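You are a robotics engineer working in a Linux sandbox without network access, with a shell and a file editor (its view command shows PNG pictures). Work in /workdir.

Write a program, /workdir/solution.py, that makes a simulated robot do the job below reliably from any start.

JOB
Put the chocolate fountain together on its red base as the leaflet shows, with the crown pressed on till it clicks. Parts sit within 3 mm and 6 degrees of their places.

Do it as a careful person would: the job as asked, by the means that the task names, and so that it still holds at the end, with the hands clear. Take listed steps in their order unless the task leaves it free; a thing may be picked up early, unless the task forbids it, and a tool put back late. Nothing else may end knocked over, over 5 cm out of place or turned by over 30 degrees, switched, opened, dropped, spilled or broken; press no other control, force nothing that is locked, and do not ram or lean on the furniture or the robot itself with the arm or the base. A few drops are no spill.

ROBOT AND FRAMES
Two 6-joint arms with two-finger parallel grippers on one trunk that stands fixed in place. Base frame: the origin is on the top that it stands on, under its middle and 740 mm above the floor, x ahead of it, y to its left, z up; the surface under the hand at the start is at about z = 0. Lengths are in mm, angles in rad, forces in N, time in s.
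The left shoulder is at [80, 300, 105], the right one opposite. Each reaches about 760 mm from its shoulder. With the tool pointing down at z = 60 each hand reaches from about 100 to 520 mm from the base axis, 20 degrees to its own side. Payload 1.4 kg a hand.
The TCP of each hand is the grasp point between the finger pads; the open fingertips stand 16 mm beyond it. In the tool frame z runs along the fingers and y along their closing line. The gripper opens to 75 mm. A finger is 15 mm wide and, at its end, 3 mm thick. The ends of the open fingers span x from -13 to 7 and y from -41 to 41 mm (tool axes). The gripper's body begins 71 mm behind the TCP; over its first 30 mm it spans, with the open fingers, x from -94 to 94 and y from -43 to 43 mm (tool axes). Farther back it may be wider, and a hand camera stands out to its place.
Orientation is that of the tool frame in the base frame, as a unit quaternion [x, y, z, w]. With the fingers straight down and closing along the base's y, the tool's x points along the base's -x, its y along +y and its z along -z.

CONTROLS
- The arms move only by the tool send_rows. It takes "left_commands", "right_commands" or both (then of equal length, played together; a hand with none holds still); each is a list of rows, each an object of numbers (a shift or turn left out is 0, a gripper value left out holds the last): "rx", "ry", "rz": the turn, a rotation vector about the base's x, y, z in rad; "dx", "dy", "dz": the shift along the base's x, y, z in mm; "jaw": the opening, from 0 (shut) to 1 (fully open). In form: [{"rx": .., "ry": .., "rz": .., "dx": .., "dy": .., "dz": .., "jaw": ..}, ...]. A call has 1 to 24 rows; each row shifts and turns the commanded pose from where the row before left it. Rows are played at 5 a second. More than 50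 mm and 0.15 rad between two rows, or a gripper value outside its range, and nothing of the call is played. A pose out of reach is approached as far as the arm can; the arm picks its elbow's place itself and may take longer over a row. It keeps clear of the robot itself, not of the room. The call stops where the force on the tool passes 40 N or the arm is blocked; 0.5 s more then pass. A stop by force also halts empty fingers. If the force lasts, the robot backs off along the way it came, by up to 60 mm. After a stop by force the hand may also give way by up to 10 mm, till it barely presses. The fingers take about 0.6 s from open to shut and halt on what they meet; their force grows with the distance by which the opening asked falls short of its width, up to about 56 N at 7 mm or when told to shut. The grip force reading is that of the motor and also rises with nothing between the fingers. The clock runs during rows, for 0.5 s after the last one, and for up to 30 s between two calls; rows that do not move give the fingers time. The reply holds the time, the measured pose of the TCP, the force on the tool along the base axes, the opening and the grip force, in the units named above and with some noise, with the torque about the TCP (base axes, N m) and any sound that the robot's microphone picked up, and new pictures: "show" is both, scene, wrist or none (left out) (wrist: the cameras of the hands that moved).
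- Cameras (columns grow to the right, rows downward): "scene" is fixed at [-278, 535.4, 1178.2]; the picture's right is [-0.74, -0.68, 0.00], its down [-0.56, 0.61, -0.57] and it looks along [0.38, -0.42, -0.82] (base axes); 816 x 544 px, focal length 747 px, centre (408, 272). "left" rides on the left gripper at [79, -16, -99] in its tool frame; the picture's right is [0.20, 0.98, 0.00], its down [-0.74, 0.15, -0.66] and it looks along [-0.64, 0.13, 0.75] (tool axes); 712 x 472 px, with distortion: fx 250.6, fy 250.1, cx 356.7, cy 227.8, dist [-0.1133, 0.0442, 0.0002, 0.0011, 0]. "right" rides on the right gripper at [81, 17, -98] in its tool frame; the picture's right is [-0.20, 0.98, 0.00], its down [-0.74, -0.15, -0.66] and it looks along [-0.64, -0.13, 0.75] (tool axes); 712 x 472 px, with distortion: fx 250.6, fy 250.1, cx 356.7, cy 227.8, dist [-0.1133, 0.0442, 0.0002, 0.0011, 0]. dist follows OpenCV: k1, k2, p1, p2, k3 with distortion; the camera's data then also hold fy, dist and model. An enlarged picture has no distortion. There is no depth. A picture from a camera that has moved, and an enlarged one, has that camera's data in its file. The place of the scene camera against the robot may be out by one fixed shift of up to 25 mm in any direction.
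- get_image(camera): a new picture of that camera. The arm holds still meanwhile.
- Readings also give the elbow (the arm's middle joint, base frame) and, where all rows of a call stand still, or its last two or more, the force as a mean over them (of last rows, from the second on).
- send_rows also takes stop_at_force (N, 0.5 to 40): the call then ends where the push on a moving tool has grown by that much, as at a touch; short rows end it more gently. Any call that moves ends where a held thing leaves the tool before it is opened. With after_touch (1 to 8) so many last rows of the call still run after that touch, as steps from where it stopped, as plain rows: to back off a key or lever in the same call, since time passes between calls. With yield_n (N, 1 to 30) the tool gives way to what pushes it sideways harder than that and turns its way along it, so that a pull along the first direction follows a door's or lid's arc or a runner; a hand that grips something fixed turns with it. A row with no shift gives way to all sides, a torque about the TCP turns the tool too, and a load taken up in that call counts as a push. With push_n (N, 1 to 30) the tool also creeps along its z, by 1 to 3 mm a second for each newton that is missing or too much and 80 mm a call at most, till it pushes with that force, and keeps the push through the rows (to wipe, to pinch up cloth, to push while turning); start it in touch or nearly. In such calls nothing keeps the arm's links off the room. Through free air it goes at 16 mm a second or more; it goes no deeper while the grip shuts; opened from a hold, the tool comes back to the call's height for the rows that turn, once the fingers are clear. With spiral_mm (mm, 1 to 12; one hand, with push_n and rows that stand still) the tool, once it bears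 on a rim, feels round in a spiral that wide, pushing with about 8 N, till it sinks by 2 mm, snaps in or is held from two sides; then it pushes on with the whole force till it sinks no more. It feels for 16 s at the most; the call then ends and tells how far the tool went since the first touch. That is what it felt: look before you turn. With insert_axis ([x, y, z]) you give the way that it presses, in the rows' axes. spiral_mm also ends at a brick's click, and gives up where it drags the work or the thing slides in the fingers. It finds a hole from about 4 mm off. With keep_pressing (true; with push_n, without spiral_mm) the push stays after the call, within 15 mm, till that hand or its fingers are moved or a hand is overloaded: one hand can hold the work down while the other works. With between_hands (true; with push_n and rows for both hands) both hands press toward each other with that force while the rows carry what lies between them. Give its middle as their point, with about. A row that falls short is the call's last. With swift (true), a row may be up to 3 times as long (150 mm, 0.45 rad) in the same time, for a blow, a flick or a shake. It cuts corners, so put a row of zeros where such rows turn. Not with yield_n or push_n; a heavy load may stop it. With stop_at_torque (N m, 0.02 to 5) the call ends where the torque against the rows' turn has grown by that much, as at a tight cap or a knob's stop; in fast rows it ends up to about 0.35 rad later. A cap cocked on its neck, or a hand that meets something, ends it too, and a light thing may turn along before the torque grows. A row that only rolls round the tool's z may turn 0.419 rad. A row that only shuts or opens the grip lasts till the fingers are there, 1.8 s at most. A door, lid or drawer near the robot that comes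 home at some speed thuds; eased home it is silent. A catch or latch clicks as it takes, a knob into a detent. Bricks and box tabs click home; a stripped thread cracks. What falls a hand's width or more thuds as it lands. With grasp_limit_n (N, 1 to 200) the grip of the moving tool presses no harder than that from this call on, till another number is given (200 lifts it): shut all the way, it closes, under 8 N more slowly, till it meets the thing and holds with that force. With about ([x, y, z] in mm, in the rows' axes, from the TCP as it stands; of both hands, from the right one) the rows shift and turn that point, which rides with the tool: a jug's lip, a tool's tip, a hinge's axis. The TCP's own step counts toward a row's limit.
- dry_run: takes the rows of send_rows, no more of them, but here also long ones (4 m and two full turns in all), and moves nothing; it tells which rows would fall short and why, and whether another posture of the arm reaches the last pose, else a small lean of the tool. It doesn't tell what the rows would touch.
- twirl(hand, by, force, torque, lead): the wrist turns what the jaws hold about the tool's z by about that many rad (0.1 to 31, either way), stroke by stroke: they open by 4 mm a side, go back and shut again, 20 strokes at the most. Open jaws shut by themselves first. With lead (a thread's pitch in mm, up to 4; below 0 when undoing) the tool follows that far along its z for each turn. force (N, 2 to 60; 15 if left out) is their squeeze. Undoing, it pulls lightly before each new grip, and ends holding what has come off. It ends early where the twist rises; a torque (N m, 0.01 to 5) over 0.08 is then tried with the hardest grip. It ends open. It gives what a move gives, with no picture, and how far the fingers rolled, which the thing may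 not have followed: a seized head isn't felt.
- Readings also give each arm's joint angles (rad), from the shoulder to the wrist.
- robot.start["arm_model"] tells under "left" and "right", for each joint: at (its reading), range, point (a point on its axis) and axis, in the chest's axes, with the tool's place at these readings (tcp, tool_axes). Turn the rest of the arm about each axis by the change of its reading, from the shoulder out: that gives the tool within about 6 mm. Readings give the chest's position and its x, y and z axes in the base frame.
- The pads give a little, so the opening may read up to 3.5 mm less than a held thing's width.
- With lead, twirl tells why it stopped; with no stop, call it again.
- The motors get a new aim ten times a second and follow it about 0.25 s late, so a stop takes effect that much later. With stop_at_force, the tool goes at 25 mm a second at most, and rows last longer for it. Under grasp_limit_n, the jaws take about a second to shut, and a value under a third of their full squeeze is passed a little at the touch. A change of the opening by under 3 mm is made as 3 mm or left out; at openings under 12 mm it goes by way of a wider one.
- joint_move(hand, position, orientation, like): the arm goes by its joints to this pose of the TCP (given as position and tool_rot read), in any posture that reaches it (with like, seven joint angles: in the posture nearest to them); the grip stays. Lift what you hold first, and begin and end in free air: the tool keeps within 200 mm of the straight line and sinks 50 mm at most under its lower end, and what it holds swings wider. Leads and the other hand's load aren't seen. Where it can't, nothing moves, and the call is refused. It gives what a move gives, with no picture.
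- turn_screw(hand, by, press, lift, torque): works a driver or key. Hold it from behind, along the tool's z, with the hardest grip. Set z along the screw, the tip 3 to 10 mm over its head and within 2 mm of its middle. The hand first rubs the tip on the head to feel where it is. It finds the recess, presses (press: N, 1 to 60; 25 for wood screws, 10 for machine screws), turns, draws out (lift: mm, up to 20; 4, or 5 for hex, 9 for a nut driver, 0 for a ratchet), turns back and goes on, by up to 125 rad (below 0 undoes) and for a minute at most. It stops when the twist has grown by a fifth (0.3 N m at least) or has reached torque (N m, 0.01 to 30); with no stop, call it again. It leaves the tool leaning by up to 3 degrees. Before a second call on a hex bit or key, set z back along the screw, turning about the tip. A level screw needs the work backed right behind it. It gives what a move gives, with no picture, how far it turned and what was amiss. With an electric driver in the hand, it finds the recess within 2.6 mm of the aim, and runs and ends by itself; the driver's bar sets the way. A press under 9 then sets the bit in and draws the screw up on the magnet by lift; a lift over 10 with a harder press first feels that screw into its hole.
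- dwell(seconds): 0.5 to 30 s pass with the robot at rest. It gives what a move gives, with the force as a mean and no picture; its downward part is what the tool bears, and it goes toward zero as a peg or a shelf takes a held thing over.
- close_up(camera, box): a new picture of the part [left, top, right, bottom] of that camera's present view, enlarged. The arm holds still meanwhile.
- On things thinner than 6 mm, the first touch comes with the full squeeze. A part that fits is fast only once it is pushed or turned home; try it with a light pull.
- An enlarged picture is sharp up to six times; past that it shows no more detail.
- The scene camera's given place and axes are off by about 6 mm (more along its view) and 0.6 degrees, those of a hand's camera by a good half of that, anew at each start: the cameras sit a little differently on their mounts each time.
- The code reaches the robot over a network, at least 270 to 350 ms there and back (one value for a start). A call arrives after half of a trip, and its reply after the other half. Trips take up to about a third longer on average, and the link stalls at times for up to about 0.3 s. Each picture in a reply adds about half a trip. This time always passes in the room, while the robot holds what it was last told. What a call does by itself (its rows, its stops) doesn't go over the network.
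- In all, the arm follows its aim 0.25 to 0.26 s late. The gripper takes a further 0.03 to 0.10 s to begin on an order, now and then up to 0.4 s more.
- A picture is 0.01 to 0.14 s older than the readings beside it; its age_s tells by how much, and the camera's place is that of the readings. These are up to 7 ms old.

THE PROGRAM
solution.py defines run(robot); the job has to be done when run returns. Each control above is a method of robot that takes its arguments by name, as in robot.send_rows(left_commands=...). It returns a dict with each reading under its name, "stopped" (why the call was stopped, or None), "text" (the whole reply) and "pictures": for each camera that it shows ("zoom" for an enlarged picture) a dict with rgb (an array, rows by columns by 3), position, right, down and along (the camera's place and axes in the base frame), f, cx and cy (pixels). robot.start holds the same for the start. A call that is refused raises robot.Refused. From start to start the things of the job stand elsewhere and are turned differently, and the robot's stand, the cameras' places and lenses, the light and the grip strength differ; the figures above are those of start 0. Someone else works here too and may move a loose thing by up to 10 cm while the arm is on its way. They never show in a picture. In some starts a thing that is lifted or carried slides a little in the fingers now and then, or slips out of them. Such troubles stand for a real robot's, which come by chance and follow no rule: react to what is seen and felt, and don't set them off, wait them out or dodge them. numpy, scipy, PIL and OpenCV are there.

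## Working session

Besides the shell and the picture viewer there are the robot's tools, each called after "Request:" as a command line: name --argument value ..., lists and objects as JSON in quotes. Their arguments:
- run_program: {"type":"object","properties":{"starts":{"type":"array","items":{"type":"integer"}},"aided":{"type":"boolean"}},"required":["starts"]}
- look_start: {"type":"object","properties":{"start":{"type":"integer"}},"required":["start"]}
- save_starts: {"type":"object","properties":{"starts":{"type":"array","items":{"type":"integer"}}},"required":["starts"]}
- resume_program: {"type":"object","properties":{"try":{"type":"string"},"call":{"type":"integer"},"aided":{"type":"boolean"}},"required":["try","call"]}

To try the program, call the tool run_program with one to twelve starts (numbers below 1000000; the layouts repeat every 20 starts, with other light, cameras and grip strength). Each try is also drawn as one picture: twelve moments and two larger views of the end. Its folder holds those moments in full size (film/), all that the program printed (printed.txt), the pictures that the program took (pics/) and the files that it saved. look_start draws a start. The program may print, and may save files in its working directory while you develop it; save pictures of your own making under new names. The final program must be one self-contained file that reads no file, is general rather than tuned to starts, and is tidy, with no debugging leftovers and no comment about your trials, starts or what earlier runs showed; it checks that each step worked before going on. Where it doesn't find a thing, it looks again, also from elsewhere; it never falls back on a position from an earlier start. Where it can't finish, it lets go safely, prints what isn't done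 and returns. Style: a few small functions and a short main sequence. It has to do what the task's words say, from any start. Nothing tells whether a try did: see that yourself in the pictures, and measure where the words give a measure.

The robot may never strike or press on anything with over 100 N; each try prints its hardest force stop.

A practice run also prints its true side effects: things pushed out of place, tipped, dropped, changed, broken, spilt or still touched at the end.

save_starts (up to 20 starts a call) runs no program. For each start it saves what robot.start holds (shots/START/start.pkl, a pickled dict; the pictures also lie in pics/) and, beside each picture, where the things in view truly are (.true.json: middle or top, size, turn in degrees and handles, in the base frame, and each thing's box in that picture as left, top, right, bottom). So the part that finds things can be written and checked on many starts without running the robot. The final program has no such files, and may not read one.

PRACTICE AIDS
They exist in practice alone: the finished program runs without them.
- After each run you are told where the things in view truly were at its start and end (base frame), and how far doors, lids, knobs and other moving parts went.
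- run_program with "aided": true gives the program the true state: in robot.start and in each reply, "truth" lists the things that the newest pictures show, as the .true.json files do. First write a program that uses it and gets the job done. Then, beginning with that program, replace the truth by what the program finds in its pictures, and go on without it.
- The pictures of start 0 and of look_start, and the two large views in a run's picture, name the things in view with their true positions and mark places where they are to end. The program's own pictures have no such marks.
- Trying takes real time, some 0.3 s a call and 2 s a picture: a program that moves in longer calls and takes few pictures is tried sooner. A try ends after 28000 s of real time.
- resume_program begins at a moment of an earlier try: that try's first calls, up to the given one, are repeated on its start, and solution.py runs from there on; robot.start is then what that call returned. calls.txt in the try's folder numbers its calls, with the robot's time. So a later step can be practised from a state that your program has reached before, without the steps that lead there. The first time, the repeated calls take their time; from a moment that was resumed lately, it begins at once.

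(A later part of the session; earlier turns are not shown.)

View /tmp/m1.png

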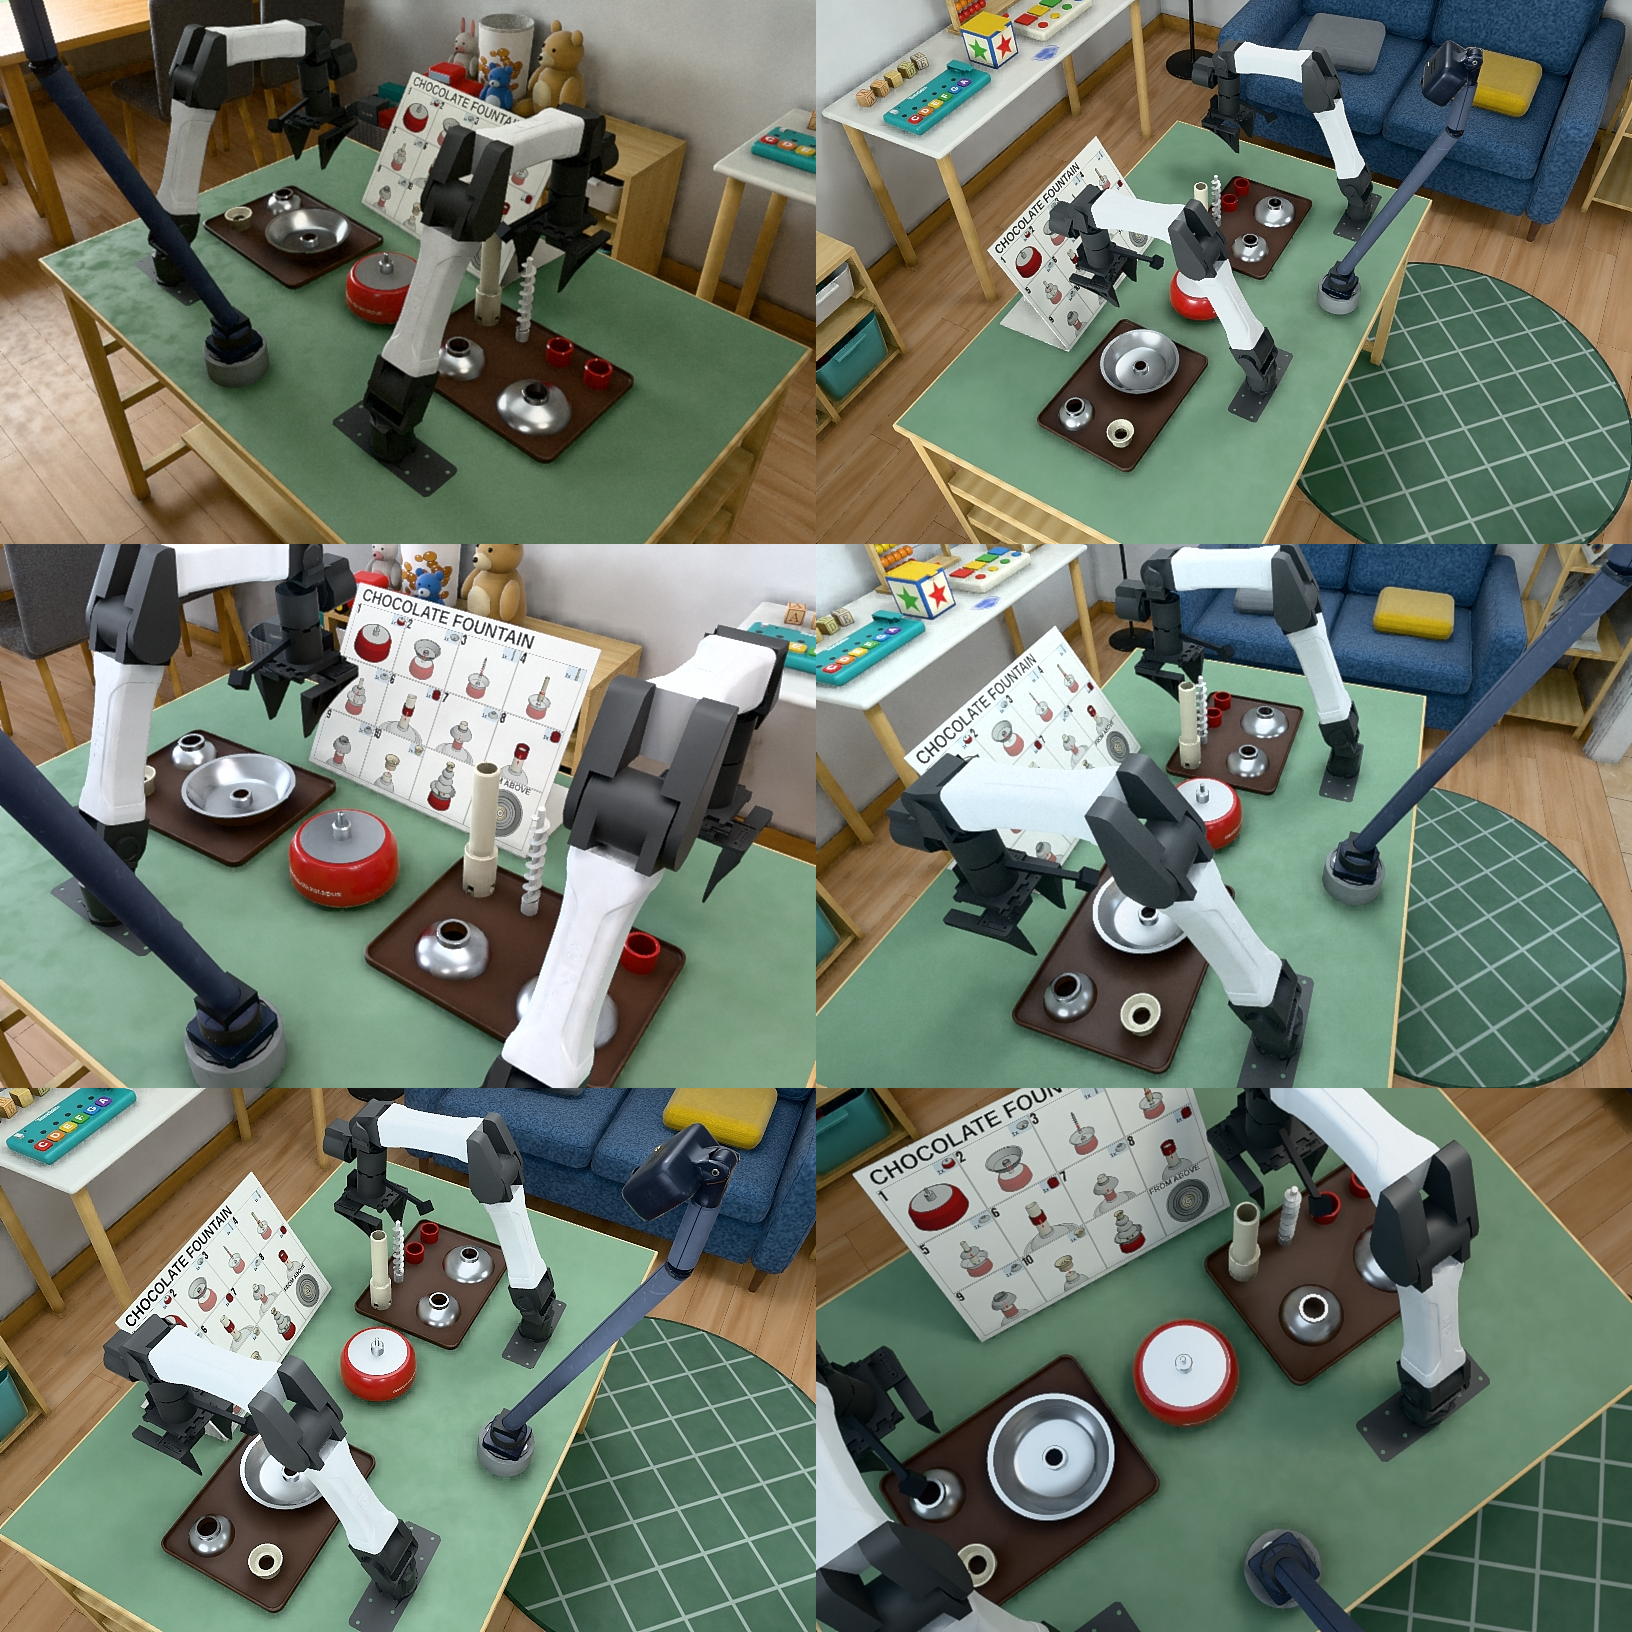

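View /tmp/m2.png

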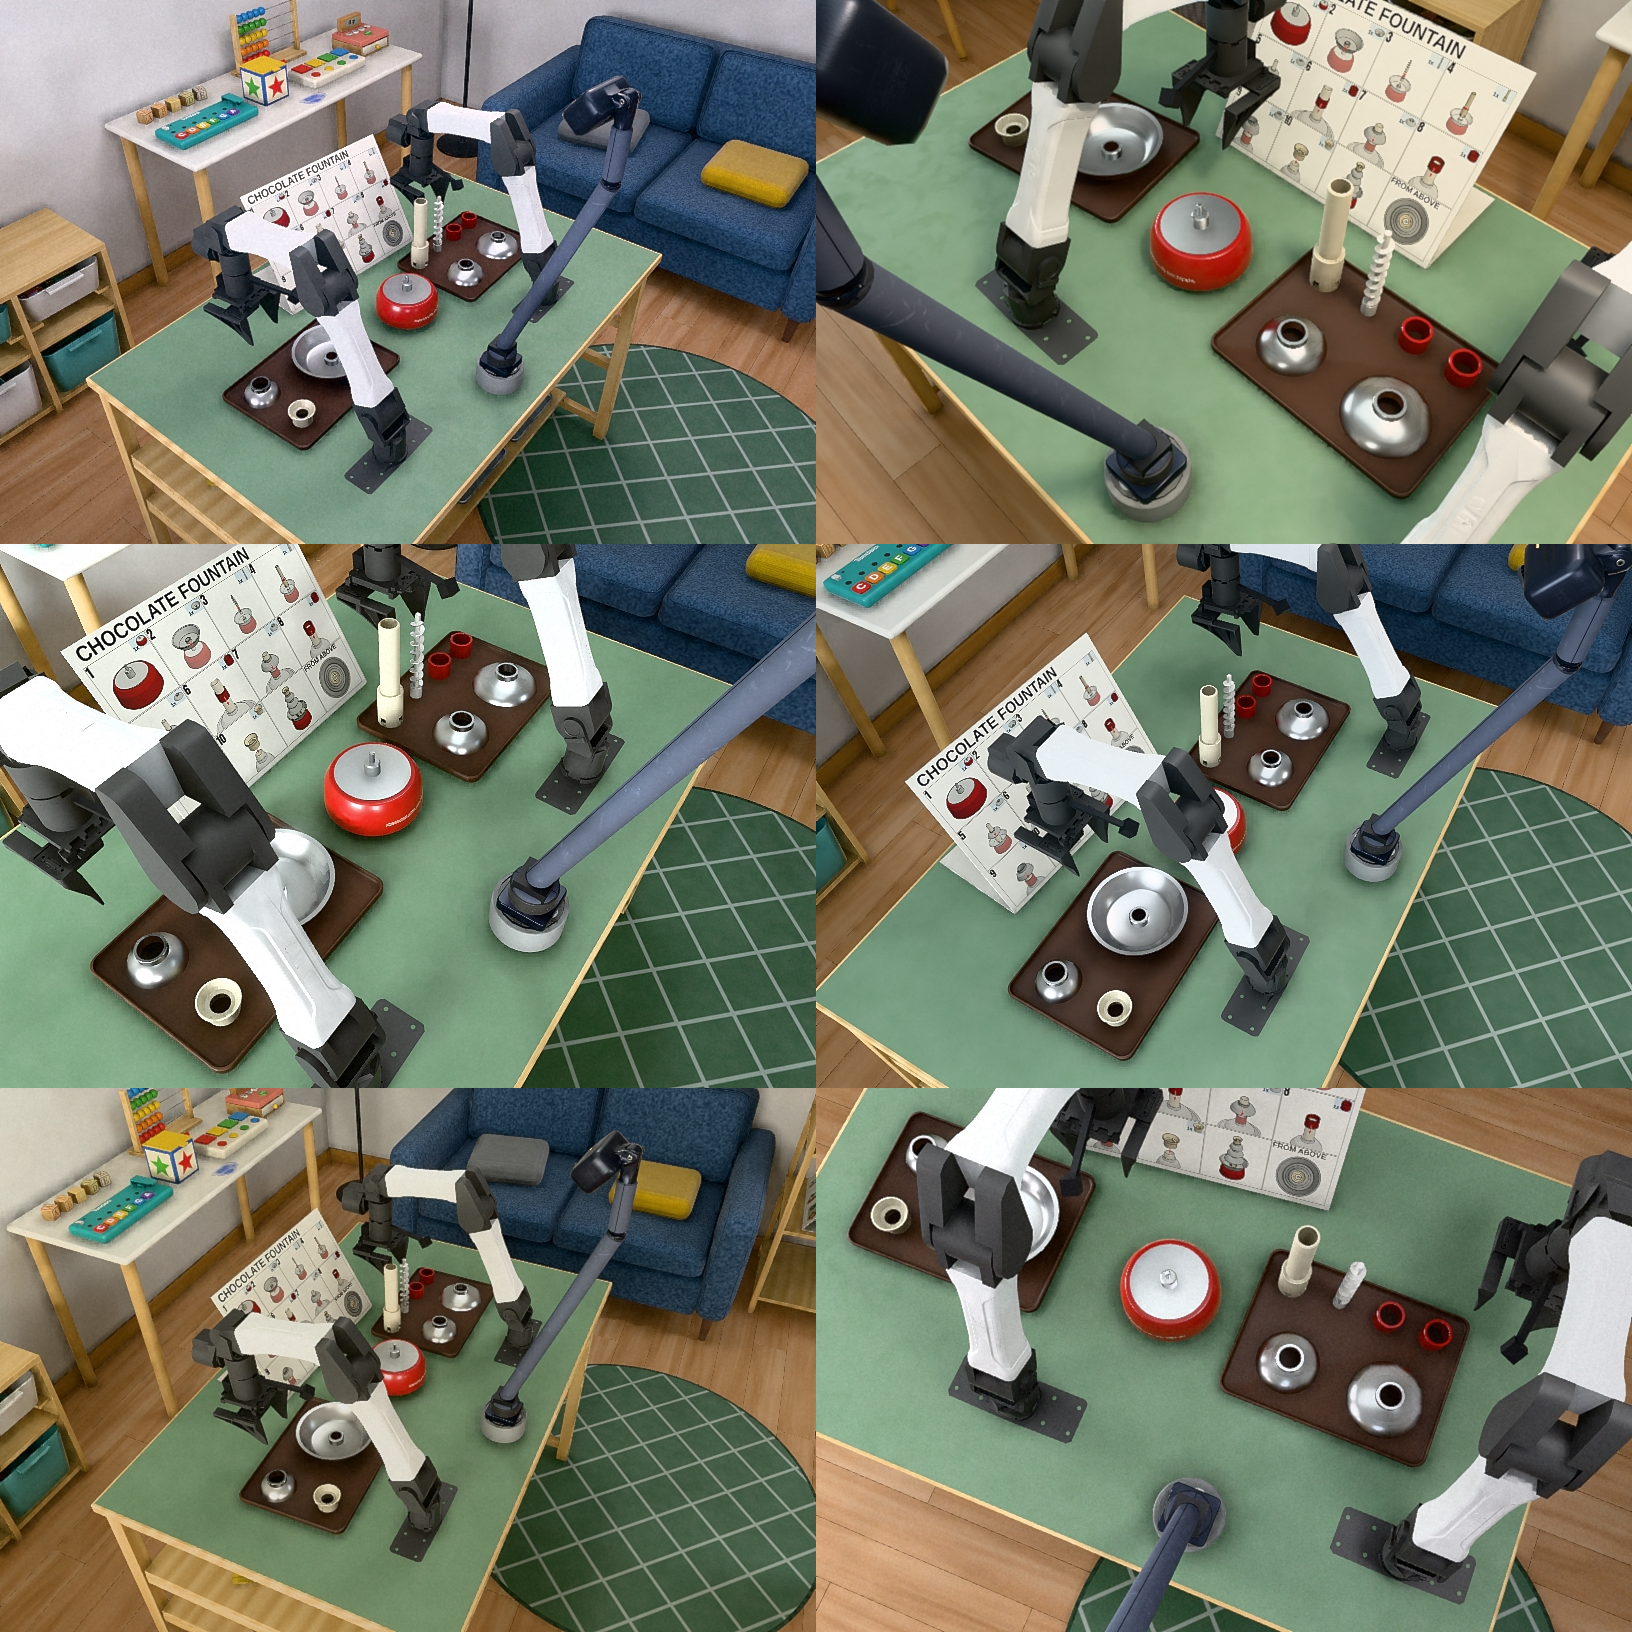

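```bash
cd /workdir; cat > solution.py <<'EOF'
def run(robot):
    boxes = [[300,30,620,320],[340,40,470,170],[440,60,600,190],[310,120,450,250],[420,140,590,320],
             [280,250,410,370],[170,180,310,290],[440,200,570,380],[400,360,510,450],[600,370,690,440]]
    for b in boxes:
        r = robot.close_up(camera="scene", box=b)
        print(r["text"], {k:(v if k!='rgb' else v.shape) for k,v in r["pictures"]["zoom"].items()})
EOF
```

```text
(no output)
```

Request:
run_program --starts '[8]' --aided true

```text
start 8: the program ran to its end; ended at 5 s after 10 calls; force stops 0; side effects: none; picture: runs/002_start8/film.png
truly, at the start (base frame, mm): red fountain base middle [290.0, 100.0, 54.0], turned -90.0 degrees; steel fountain basin middle [318.0, 333.0, 24.0], turned -176.0 degrees; white spiral auger middle [375.0, -140.0, 88.0], turned 180.0 degrees; cream fountain tower middle [375.0, -63.0, 100.0], turned -180.0 degrees; large steel tier middle [260.0, -253.0, 22.0], turned -180.0 degrees; red spacer sleeve middle [375.0, -215.0, 20.0], turned -180.0 degrees; middle steel tier middle [258.0, -100.0, 22.0], turned -180.0 degrees; red spacer sleeve middle [375.0, -288.0, 20.0], turned 180.0 degrees; small steel tier middle [362.0, 496.0, 22.0], turned -176.0 degrees; cream fountain crown middle [248.0, 489.0, 20.0], turned -176.0 degrees; brown basin tray middle [314.0, 393.0, 7.0], turned -176.0 degrees; brown tower tray middle [300.0, -175.0, 12.0], turned -180.0 degrees; fountain leaflet middle [563.0, 124.0, 133.0], turned -91.0 degrees
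truly, at the end (base frame, mm): red fountain base middle [290.0, 100.0, 54.0], turned -90.0 degrees; steel fountain basin middle [318.0, 333.0, 24.0], turned -176.0 degrees; white spiral auger middle [375.0, -140.0, 88.0], turned 180.0 degrees; cream fountain tower middle [375.0, -63.0, 100.0], turned -180.0 degrees; large steel tier middle [260.0, -253.0, 22.0], turned -180.0 degrees; red spacer sleeve middle [375.0, -215.0, 20.0], turned -180.0 degrees; middle steel tier middle [258.0, -100.0, 22.0], turned -180.0 degrees; red spacer sleeve middle [375.0, -288.0, 20.0], turned 180.0 degrees; small steel tier middle [362.0, 496.0, 22.0], turned -176.0 degrees; cream fountain crown middle [248.0, 489.0, 20.0], turned -176.0 degrees; brown basin tray middle [314.0, 393.0, 7.0], turned -176.0 degrees; brown tower tray middle [300.0, -175.0, 12.0], turned -180.0 degrees; fountain leaflet middle [563.0, 124.0, 133.0], turned -91.0 degrees
 3127.2, 'cx': 420.6, 'cy': 970.8, 'age_s': 0.057, 'rgb': (544, 816, 3)}
4.18 times; it has an f, cx and cy of its own {'position': array([-282.3, -433.3,  696.9]), 'right': array([ 0.595 , -0.8038,  0.    ]), 'down': array([-0.4826, -0.3572, -0.7997]), 'along': array([ 0.6428,  0.4758, -0.6004]), 'f': 3127.2, 'cx': -60.7, 'cy': 887.1, 'age_s': 0.051, 'rgb': (544, 816, 3)}
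4.18 times; it has an f, cx and cy of its own {'position': array([-282.3, -433.3,  696.9]), 'right': array([ 0.595 , -0.8038,  0.    ]), 'down': array([-0.4826, -0.3572, -0.7997]), 'along': array([ 0.6428,  0.4758, -0.6004]), 'f': 3127.2, 'cx': 525.2, 'cy': 636.1, 'age_s': 0.045, 'rgb': (544, 816, 3)}
3.02 times; it has an f, cx and cy of its own {'position': array([-282.3, -433.3,  696.9]), 'right': array([ 0.595 , -0.8038,  0.    ]), 'down': array([-0.4826, -0.3572, -0.7997]), 'along': array([ 0.6428,  0.4758, -0.6004]), 'f': 2258.5, 'cx': 114.8, 'cy': 398.9, 'age_s': 0.048, 'rgb': (544, 816, 3)}
4.53 times; it has an f, cx and cy of its own {'position': array([-282.3, -433.3,  696.9]), 'right': array([ 0.595 , -0.8038,  0.    ]), 'down': array([-0.4826, -0.3572, -0.7997]), 'along': array([ 0.6428,  0.4758, -0.6004]), 'f': 3387.8, 'cx': 693.6, 'cy': 99.7, 'age_s': 0.042, 'rgb': (544, 816, 3)}
4.95 times; it has an f, cx and cy of its own {'position': array([-282.3, -433.3,  696.9]), 'right': array([ 0.595 , -0.8038,  0.    ]), 'down': array([-0.4826, -0.3572, -0.7997]), 'along': array([ 0.6428,  0.4758, -0.6004]), 'f': 3695.8, 'cx': 1238.8, 'cy': 455.0, 'age_s': 0.056, 'rgb': (544, 816, 3)}
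3.02 times; it has an f, cx and cy of its own {'position': array([-282.3, -433.3,  696.9]), 'right': array([ 0.595 , -0.8038,  0.    ]), 'down': array([-0.4826, -0.3572, -0.7997]), 'along': array([ 0.6428,  0.4758, -0.6004]), 'f': 2258.5, 'cx': 114.8, 'cy': 217.6, 'age_s': 0.05, 'rgb': (544, 816, 3)}
6.04 times; it has an f, cx and cy of its own {'position': array([-282.3, -433.3,  696.9]), 'right': array([ 0.595 , -0.8038,  0.    ]), 'down': array([-0.4826, -0.3572, -0.7997]), 'along': array([ 0.6428,  0.4758, -0.6004]), 'f': 4517.1, 'cx': 123.9, 'cy': -531.9, 'age_s': 0.044, 'rgb': (544, 816, 3)}
7.77 times; it has an f, cx and cy of its own {'position': array([-282.3, -433.3,  696.9]), 'right': array([ 0.595 , -0.8038,  0.    ]), 'down': array([-0.4826, -0.3572, -0.7997]), 'along': array([ 0.6428,  0.4758, -0.6004]), 'f': 5807.7, 'cx': -1433.8, 'cy': -761.6, 'age_s': 0.038, 'rgb': (544, 816, 3)}
```

```bash
cd /workdir; ls -R runs/002_start8 | head -60; cat runs/002_start8/calls.txt; cat runs/002_start8/pics/001*.json
```

```text
runs/002_start8:
calls.txt
film
film.png
pics
printed.txt
solution.py

runs/002_start8/film:
00_0s.png
01_0s.png
02_0s.png
03_0s.png
04_0s.png
05_0s.png
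06_5s.png
07_5s.png
08_5s.png
09_5s.png
10_5s.png
11_5s.png

runs/002_start8/pics:
000_left.json
000_left.png
000_right.json
000_right.png
000_scene.json
000_scene.png
001_zoom.json
001_zoom.png
002_zoom.json
002_zoom.png
003_zoom.json
003_zoom.png
004_zoom.json
004_zoom.png
005_zoom.json
005_zoom.png
006_zoom.json
006_zoom.png
007_zoom.json
007_zoom.png
008_zoom.json
008_zoom.png
009_zoom.json
009_zoom.png
010_zoom.json
010_zoom.png
1 0.2 s close_up
2 0.7 s close_up
3 1.1 s close_up
4 1.6 s close_up
5 2.0 s close_up
6 2.5 s close_up
7 3.0 s close_up
8 3.5 s close_up
9 3.9 s close_up
10 4.4 s close_up
{"position": [-282.3, -433.3, 696.9], "right": [0.595, -0.8038, 0.0], "down": [-0.4826, -0.3572, -0.7997], "along": [0.6428, 0.4758, -0.6004], "f": 1401.9, "cx": 310.5, "cy": 454.0, "age_s": 0.053}
```

View /workdir/runs/002_start8/film.png

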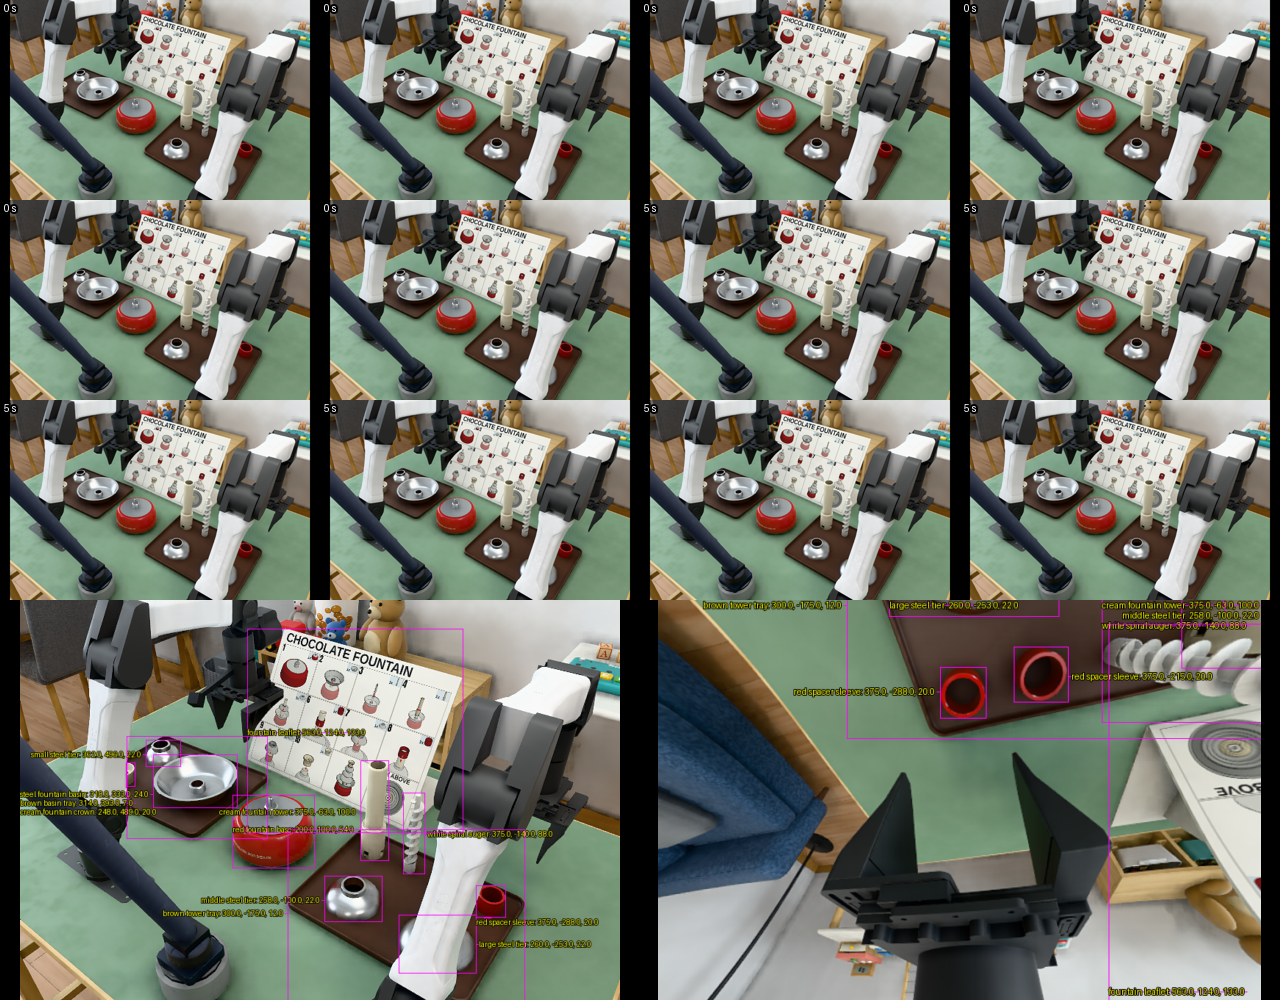

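```bash
cd /workdir; cat > mont.py <<'EOF'
import sys, cv2, numpy as np
def mont(files, out, cols=2, scale=1.0):
    ims=[cv2.imread(f) if isinstance(f,str) else f for f in files]
    ims=[cv2.resize(i,None,fx=scale,fy=scale,interpolation=cv2.INTER_AREA) if scale!=1 else i for i in ims]
    h=max(i.shape[0] for i in ims); w=max(i.shape[1] for i in ims)
    ims=[cv2.copyMakeBorder(i,0,h-i.shape[0],0,w-i.shape[1],cv2.BORDER_CONSTANT) for i in ims]
    while len(ims)%cols: ims.append(np.zeros_like(ims[0]))
    cv2.imwrite(out,np.vstack([np.hstack(ims[i:i+cols]) for i in range(0,len(ims),cols)]))
if __name__=='__main__':
    mont(sys.argv[4:], sys.argv[1], int(sys.argv[2]), float(sys.argv[3]))
EOF
P=runs/002_start8/pics; python3 mont.py /tmp/a.png 2 1 $P/00[2-5]_zoom.png;  python3 mont.py /tmp/b.png 2 1 $P/00[6-9]_zoom.png
```

```text
(no output)
```

View /tmp/a.png

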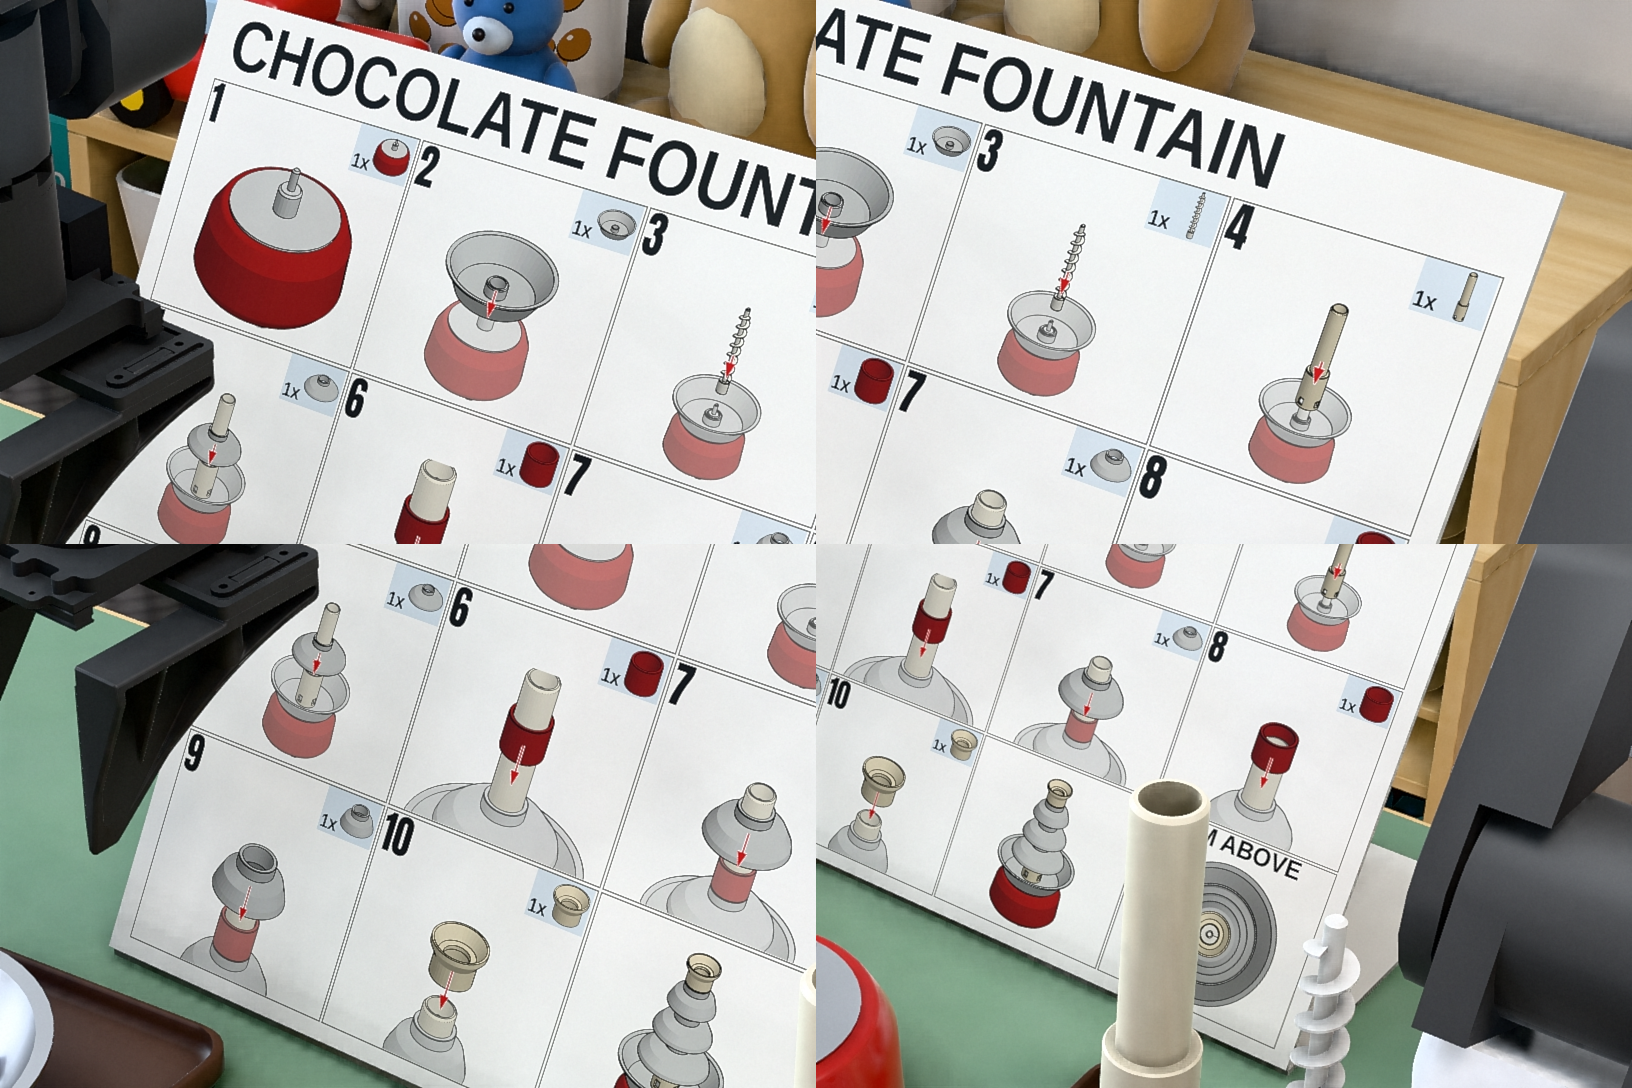

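View /tmp/b.png

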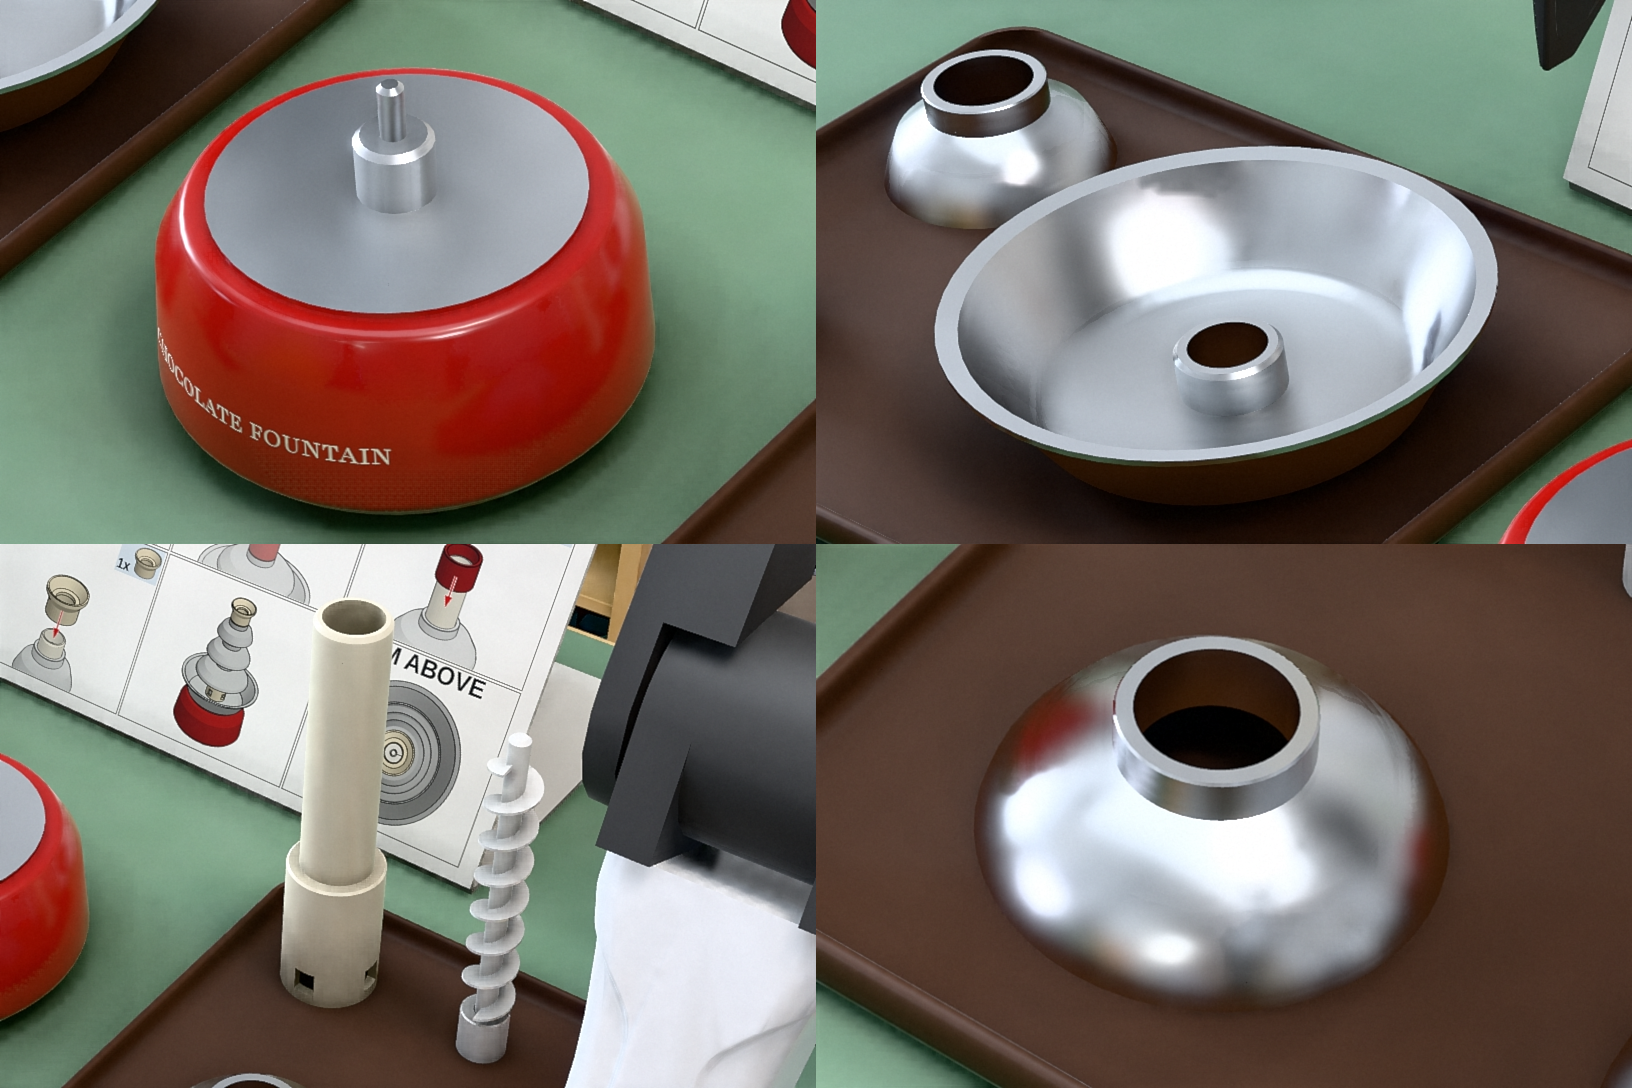

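```bash
mkdir -p /workdir/dev; cd /workdir/dev; cat > kin.py <<'EOF'
import numpy as np, pickle
from scipy.spatial.transform import Rotation as Rot
from scipy.optimize import least_squares
class Kin:
    def __init__(s, m):
        k=[0,1,3,4,5,6]
        s.at=np.array(m['at'])[k]; s.rng=np.array(m['range'])[k]
        s.pt=np.array(m['point'])[k]+[0,0,105]; s.ax=np.array(m['axis'])[k]
        s.ax/=np.linalg.norm(s.ax,axis=1)[:,None]
        s.tcp=np.array(m['tcp'])+[0,0,105]; s.R=Rot.from_matrix(np.array(m['tool_axes']).T).as_matrix()
    def fk(s,q,full=False):
        R=np.eye(3); t=np.zeros(3); P=[];A=[]
        for i in range(6):
            P.append(R@s.pt[i]+t); A.append(R@s.ax[i])
            Ri=Rot.from_rotvec(s.ax[i]*(q[i]-s.at[i])).as_matrix()
            t=t+R@(s.pt[i]-Ri@s.pt[i]); R=R@Ri
        if full: return R@s.tcp+t, R@s.R, np.array(P), np.array(A)
        return R@s.tcp+t, R@s.R
    def ik(s,p,R,q0=None):
        q=(s.at if q0 is None else q0).copy()
        for it in range(60):
            pp,RR,P,A=s.fk(q,True)
            e=np.r_[p-pp, 200*Rot.from_matrix(R@RR.T).as_rotvec()]
            if np.linalg.norm(e)<0.05: break
            J=np.vstack([np.cross(A,pp-P).T,200*A.T])
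            d=np.linalg.solve(J.T@J+25*np.eye(6),J.T@e)
            d*=min(1,0.4/np.abs(d).max())
            q=np.clip(q+d,s.rng[:,0],s.rng[:,1])
        return q,np.linalg.norm(e)
def tool(yaw,dip):
    z=np.array([np.cos(yaw)*np.cos(dip),np.sin(yaw)*np.cos(dip),-np.sin(dip)])
    y=np.array([-np.sin(yaw),np.cos(yaw),0])
    return np.column_stack([np.cross(y,z),y,z])
if __name__=='__main__':
    st=pickle.load(open('../shots/0/start.pkl','rb'))
    K=Kin(st['arm_model']['right'])
    for dip in (90,70,60,50,45,40,35,30,20,0):
        print('dip',dip)
        for z in (25,35,80,130,200,270,300,330,360):
            row=''
            for r in range(160,700,20):
                q,e=K.ik(np.array([60+r,-300,z]),tool(0,np.radians(dip)))
                m=min((q-K.rng[:,0]).min(),(K.rng[:,1]-q).min())
                row+= '.' if e>0.5 else ('+' if m<0.1 else '#')
            ok=[160+20*i for i,c in enumerate(row) if c!='.']
            print(f'  z{z:4d}',row, (ok[0],ok[-1]) if ok else '')
EOF
python3 kin.py
```

```text
dip 90
  z  25 ###############+........... (160, 460)
  z  35 ###############............ (160, 440)
  z  80 #############+............. (160, 420)
  z 130 #########++................ (160, 360)
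  z 200 ........................... 
  z 270 ........................... 
  z 300 ........................... 
  z 330 ........................... 
  z 360 ........................... 
dip 70
  z  25 ####################....... (160, 540)
  z  35 ####################....... (160, 540)
  z  80 ###################........ (160, 520)
  z 130 ##################......... (160, 500)
  z 200 ##############+............ (160, 440)
  z 270 ........................... 
  z 300 ........................... 
  z 330 ........................... 
  z 360 ........................... 
dip 60
  z  25 ######################..... (160, 580)
  z  35 ######################..... (160, 580)
  z  80 #####################...... (160, 560)
  z 130 ####################....... (160, 540)
  z 200 ##################......... (160, 500)
  z 270 +++##########+............. (160, 420)
  z 300 ....++++++................. (240, 340)
  z 330 ........................... 
  z 360 ........................... 
dip 50
  z  25 #########################.. (160, 640)
  z  35 ########################... (160, 620)
  z  80 ########################... (160, 620)
  z 130 #######################.... (160, 600)
  z 200 ####################....... (160, 540)
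  z 270 #################.......... (160, 480)
  z 300 +##############............ (160, 440)
  z 330 ..+++#######+.............. (200, 400)
  z 360 ........................... 
dip 45
  z  25 ##########################. (160, 660)
  z  35 #########################.. (160, 640)
  z  80 #########################.. (160, 640)
  z 130 ########################... (160, 620)
  z 200 ######################..... (160, 580)
  z 270 ###################........ (160, 520)
  z 300 #################.......... (160, 480)
  z 330 ++#############............ (160, 440)
  z 360 ..++++#####+............... (200, 380)
dip 40
  z  25 ++######################### (160, 680)
  z  35 ##########################. (160, 660)
  z  80 ##########################. (160, 660)
  z 130 #########################.. (160, 640)
  z 200 #######################.... (160, 600)
  z 270 ####################....... (160, 540)
  z 300 ###################........ (160, 520)
  z 330 #################.......... (160, 480)
  z 360 ++############+............ (160, 440)
dip 35
  z  25 .++++###################### (180, 680)
  z  35 .+++####################### (180, 680)
  z  80 ########################### (160, 680)
  z 130 ##########################. (160, 660)
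  z 200 ########################... (160, 620)
  z 270 ######################..... (160, 580)
  z 300 ####################....... (160, 540)
  z 330 ###################........ (160, 520)
  z 360 #################.......... (160, 480)
dip 30
  z  25 ....+++#################### (240, 680)
  z  35 ..++++##################### (200, 680)
  z  80 .########################## (180, 680)
  z 130 ########################### (160, 680)
  z 200 #########################.. (160, 640)
  z 270 #######################.... (160, 600)
  z 300 ######################..... (160, 580)
  z 330 ####################....... (160, 540)
  z 360 ##################......... (160, 500)
dip 20
  z  25 ........+################## (320, 680)
  z  35 .......++################## (300, 680)
  z  80 ...++++#################### (220, 680)
  z 130 .+######################### (180, 680)
  z 200 ########################### (160, 680)
  z 270 #########################.. (160, 640)
  z 300 ########################... (160, 620)
  z 330 #######################.... (160, 600)
  z 360 ######################..... (160, 580)
dip 0
  z  25 .................++######## (500, 680)
  z  35 ................++######### (480, 680)
  z  80 ...........+++############# (380, 680)
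  z 130 ........++################# (320, 680)
  z 200 ...+####################### (220, 680)
  z 270 ++######################### (160, 680)
  z 300 ########################### (160, 680)
  z 330 ########################### (160, 680)
  z 360 ########################### (160, 680)
```

```bash
cd /workdir; cat > dev/lib0.py <<'EOF'
import numpy as np, pickle, time
from scipy.spatial.transform import Rotation as Rot
np.set_printoptions(precision=2,suppress=True,linewidth=200)
def tool(yaw,dip):
    yaw=np.radians(yaw);dip=np.radians(dip)
    z=np.array([np.cos(yaw)*np.cos(dip),np.sin(yaw)*np.cos(dip),-np.sin(dip)])
    y=np.array([-np.sin(yaw),np.cos(yaw),0])
    return np.column_stack([np.cross(y,z),y,z])
LOG=[]
def log(tag,r,**kw):
    d={k:v for k,v in r.items() if k!='pictures'}
    d['pictures']={c:{a:b for a,b in p.items() if a!='rgb'} for c,p in r.get('pictures',{}).items()}
    d['tag']=tag; d.update(kw); LOG.append(d)
    pickle.dump(LOG,open('log.pkl','wb'))
class Arm:
    def __init__(s,robot,h):
        s.r=robot;s.h=h;s.read(robot.start);s.cp=s.p.copy();s.cR=s.R.copy()
    def read(s,r):
        s.last=r;s.p=np.array(r[s.h+'_position']);s.R=Rot.from_quat(r[s.h+'_tool_rot']).as_matrix()
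        s.F=np.array(r[s.h+'_wrist_force']);s.open=r[s.h+'_opening']
    def move(s,p=None,R=None,jaw=None,step=30,hold=1,tag='',**kw):
        p=s.cp if p is None else np.array(p,float);R=s.cR if R is None else R
        d=p-s.cp;w=Rot.from_matrix(R@s.cR.T).as_rotvec()
        n=max(1,int(np.ceil(np.linalg.norm(d)/step)),int(np.ceil(np.linalg.norm(w)/0.1)))
        row=dict(zip(('dx','dy','dz','rx','ry','rz'),map(float,np.r_[d,w]/n)))
        if jaw is not None: row['jaw']=jaw
        rows=[row]*n+[{'dx':0.0}]*hold
        while rows:
            r=s.r.send_rows(**{s.h+'_commands':rows[:24]},**kw);rows=rows[24:]
            if r['stopped']:break
        s.cp=p;s.cR=R;s.read(r)
        log(tag,r,cp=p,cR=R,hand=s.h)
        print(tag,s.h,'t',r['time'],'cmd',p,'err',s.p-p,'rot',np.degrees(Rot.from_matrix(s.R@R.T).as_rotvec()),'F',s.F,'open',s.open,r['stopped'])
        return r
EOF
cat > solution.py <<'EOF'
import sys; sys.path.insert(0,'/workdir/dev')
from lib0 import *
def run(robot):
    import os; print(os.getcwd())
    R=Arm(robot,'right'); L=Arm(robot,'left')
    t=time.time()
    r=R.move([330,-330,250],tool(0,55)); print(r['text'])
    L.move([330,330,250],tool(0,55))
    print('move',time.time()-t); t=time.time()
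    R.move([260,-260,250],tool(30,55),show='wrist')
    print('move pic',time.time()-t); t=time.time()
    r=robot.close_up(camera='right',box=[200,0,520,212]); log('z',r)
    print('zoom',time.time()-t); t=time.time()
    R.move([260,-200,200],tool(35,45),show='both')
    R.move([300,-130,110],tool(37,45),show='wrist')
    L.move([250,230,250],tool(-40,55),show='wrist')
    L.move([240,170,170],tool(-45,45),show='both')
    L.move([200,400,150],tool(45,55),show='wrist')
    r=robot.close_up(camera='left',box=[200,0,520,212]); log('z',r)
    for k in range(3): R.move(None,None,hold=3)
    for d in ([1,0,0],[1,0,0],[1,0,0],[1,0,0],[-1,0,0],[-1,0,0],[-1,0,0],[-1,0,0],[0,2,0],[0,2,0],[0,2,0],[0,-2,0],[0,-2,0],[0,-2,0],[0,0,2],[0,0,2],[0,0,2],[0,0,2],[0,0,-2],[0,0,-2],[0,0,-2],[0,0,-2]):
        R.move(R.cp+d)
    print('total',time.time()-t)
EOF
```

```text
(no output)
```

Request:
run_program --starts '[8]' --aided true

```text
start 8: the program ran to its end; ended at 53 s after 35 calls; force stops 0; side effects: none; picture: runs/003_start8/film.png
truly, at the start (base frame, mm): red fountain base middle [290.0, 100.0, 54.0], turned -90.0 degrees; steel fountain basin middle [318.0, 333.0, 24.0], turned -176.0 degrees; white spiral auger middle [375.0, -140.0, 88.0], turned 180.0 degrees; cream fountain tower middle [375.0, -63.0, 100.0], turned -180.0 degrees; large steel tier middle [260.0, -253.0, 22.0], turned -180.0 degrees; red spacer sleeve middle [375.0, -215.0, 20.0], turned -180.0 degrees; middle steel tier middle [258.0, -100.0, 22.0], turned -180.0 degrees; red spacer sleeve middle [375.0, -288.0, 20.0], turned 180.0 degrees; small steel tier middle [362.0, 496.0, 22.0], turned -176.0 degrees; cream fountain crown middle [248.0, 489.0, 20.0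], turned -176.0 degrees; brown basin tray middle [314.0, 393.0, 7.0], turned -176.0 degrees; brown tower tray middle [300.0, -175.0, 12.0], turned -180.0 degrees; fountain leaflet middle [563.0, 124.0, 133.0], turned -91.0 degrees
truly, at the end (base frame, mm): red fountain base middle [290.0, 100.0, 54.0], turned -90.0 degrees; steel fountain basin middle [318.0, 333.0, 24.0], turned -176.0 degrees; white spiral auger middle [375.0, -140.0, 88.0], turned 180.0 degrees; cream fountain tower middle [375.0, -63.0, 100.0], turned -180.0 degrees; large steel tier middle [260.0, -253.0, 22.0], turned -180.0 degrees; red spacer sleeve middle [375.0, -215.0, 20.0], turned -180.0 degrees; middle steel tier middle [258.0, -100.0, 22.0], turned -180.0 degrees; red spacer sleeve middle [375.0, -288.0, 20.0], turned 180.0 degrees; small steel tier middle [362.0, 496.0, 22.0], turned -176.0 degrees; cream fountain crown middle [248.0, 489.0, 20.0], turned -176.0 degrees; brown tower tray middle [300.0, -175.0, 12.0], turned -180.0 degrees; brown basin tray middle [314.0, 393.0, 7.0], turned -176.0 degrees; fountain leaflet middle [563.0, 124.0, 133.0], turned -91.0 degrees
ot [-0.11  0.51  0.67] F [-1.7 -0.8 -1.6] open 75.0 None
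 right t 28.6 cmd [ 302. -130.  110.] err [-3.7  0.4 -1.4] rot [-0.11  0.66  0.55] F [-3.  -0.2 -1.2] open 75.0 None
 right t 29.8 cmd [ 303. -130.  110.] err [-3.  -0.4 -2. ] rot [-0.2   0.68  0.13] F [-3.  -0.8 -1.8] open 75.0 None
 right t 31.0 cmd [ 304. -130.  110.] err [-3.  -0.2 -1.6] rot [-0.2   0.68  0.13] F [-1.5 -0.4  0.1] open 75.0 None
 right t 32.2 cmd [ 303. -130.  110.] err [-2.1  0.  -1.4] rot [-0.03  0.63  0.06] F [0.5 0.1 0.8] open 75.0 None
 right t 33.4 cmd [ 302. -130.  110.] err [-1.1 -0.2 -0.4] rot [-0.02  0.47  0.18] F [1.9 1.8 0.9] open 75.0 None
 right t 34.6 cmd [ 301. -130.  110.] err [-1.   0.7 -0.5] rot [-0.01  0.31  0.3 ] F [2.5 1.3 2.3] open 75.0 None
 right t 35.8 cmd [ 300. -130.  110.] err [-0.8  1.   0.8] rot [0.09 0.19 0.46] F [2.5 0.2 0.1] open 75.0 None
 right t 37.0 cmd [ 300. -128.  110.] err [-1.8  0.3  0.5] rot [0.15 0.21 0.6 ] F [ 0.5 -0.1  0.7] open 75.0 None
 right t 38.2 cmd [ 300. -126.  110.] err [-2.4  0.5 -0.6] rot [-0.01  0.54  0.71] F [-1.5 -2.2 -1.5] open 75.0 None
 right t 39.5 cmd [ 300. -124.  110.] err [-3.5  0.2 -1.2] rot [-0.18  0.59  0.78] F [-1.  -2.  -1.5] open 75.0 None
 right t 40.7 cmd [ 300. -126.  110.] err [-2.1  0.2 -1.1] rot [-0.1   0.56  0.29] F [0.1 1.  0.7] open 75.0 None
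 right t 41.9 cmd [ 300. -128.  110.] err [-1.3  0.8 -0.3] rot [ 0.1   0.4  -0.04] F [0.8 1.4 0.2] open 75.0 None
 right t 43.1 cmd [ 300. -130.  110.] err [-0.7  0.1 -0.3] rot [ 0.2   0.37 -0.29] F [2.  3.3 1.8] open 75.0 None
 right t 44.3 cmd [ 300. -130.  112.] err [ 0.1  0.4 -1. ] rot [ 0.17  0.25 -0.44] F [ 0.3  0.7 -2.4] open 75.0 None
 right t 45.5 cmd [ 300. -130.  114.] err [ 1.   0.9 -0.7] rot [ 0.39 -0.06 -0.41] F [ 0.4  0.8 -2. ] open 75.0 None
 right t 46.7 cmd [ 300. -130.  116.] err [1.1 1.5 0. ] rot [ 0.49 -0.19 -0.25] F [ 0.7  0.5 -2.8] open 75.0 None
 right t 48.0 cmd [ 300. -130.  118.] err [ 0.4  1.3 -0.2] rot [ 0.49 -0.19 -0.25] F [ 0.8  1.1 -2.3] open 75.0 None
 right t 49.2 cmd [ 300. -130.  116.] err [0.3 1.2 1.6] rot [ 0.49 -0.19 -0.25] F [ 0.   1.1 -0.1] open 75.0 None
 right t 50.4 cmd [ 300. -130.  114.] err [-0.7 -0.9 -0.6] rot [ 0.04  0.31 -0.47] F [0.8 1.9 1.4] open 75.0 None
 right t 51.6 cmd [ 300. -130.  112.] err [-1.7 -0.9 -0.5] rot [-0.04  0.55 -0.48] F [0.8 0.6 2. ] open 75.0 None
 right t 52.8 cmd [ 300. -130.  110.] err [-1.7 -0.8 -0.5] rot [ 0.11  0.45 -0.42] F [ 0.6 -0.3  2.6] open 75.0 None
total 30.189050436019897
```

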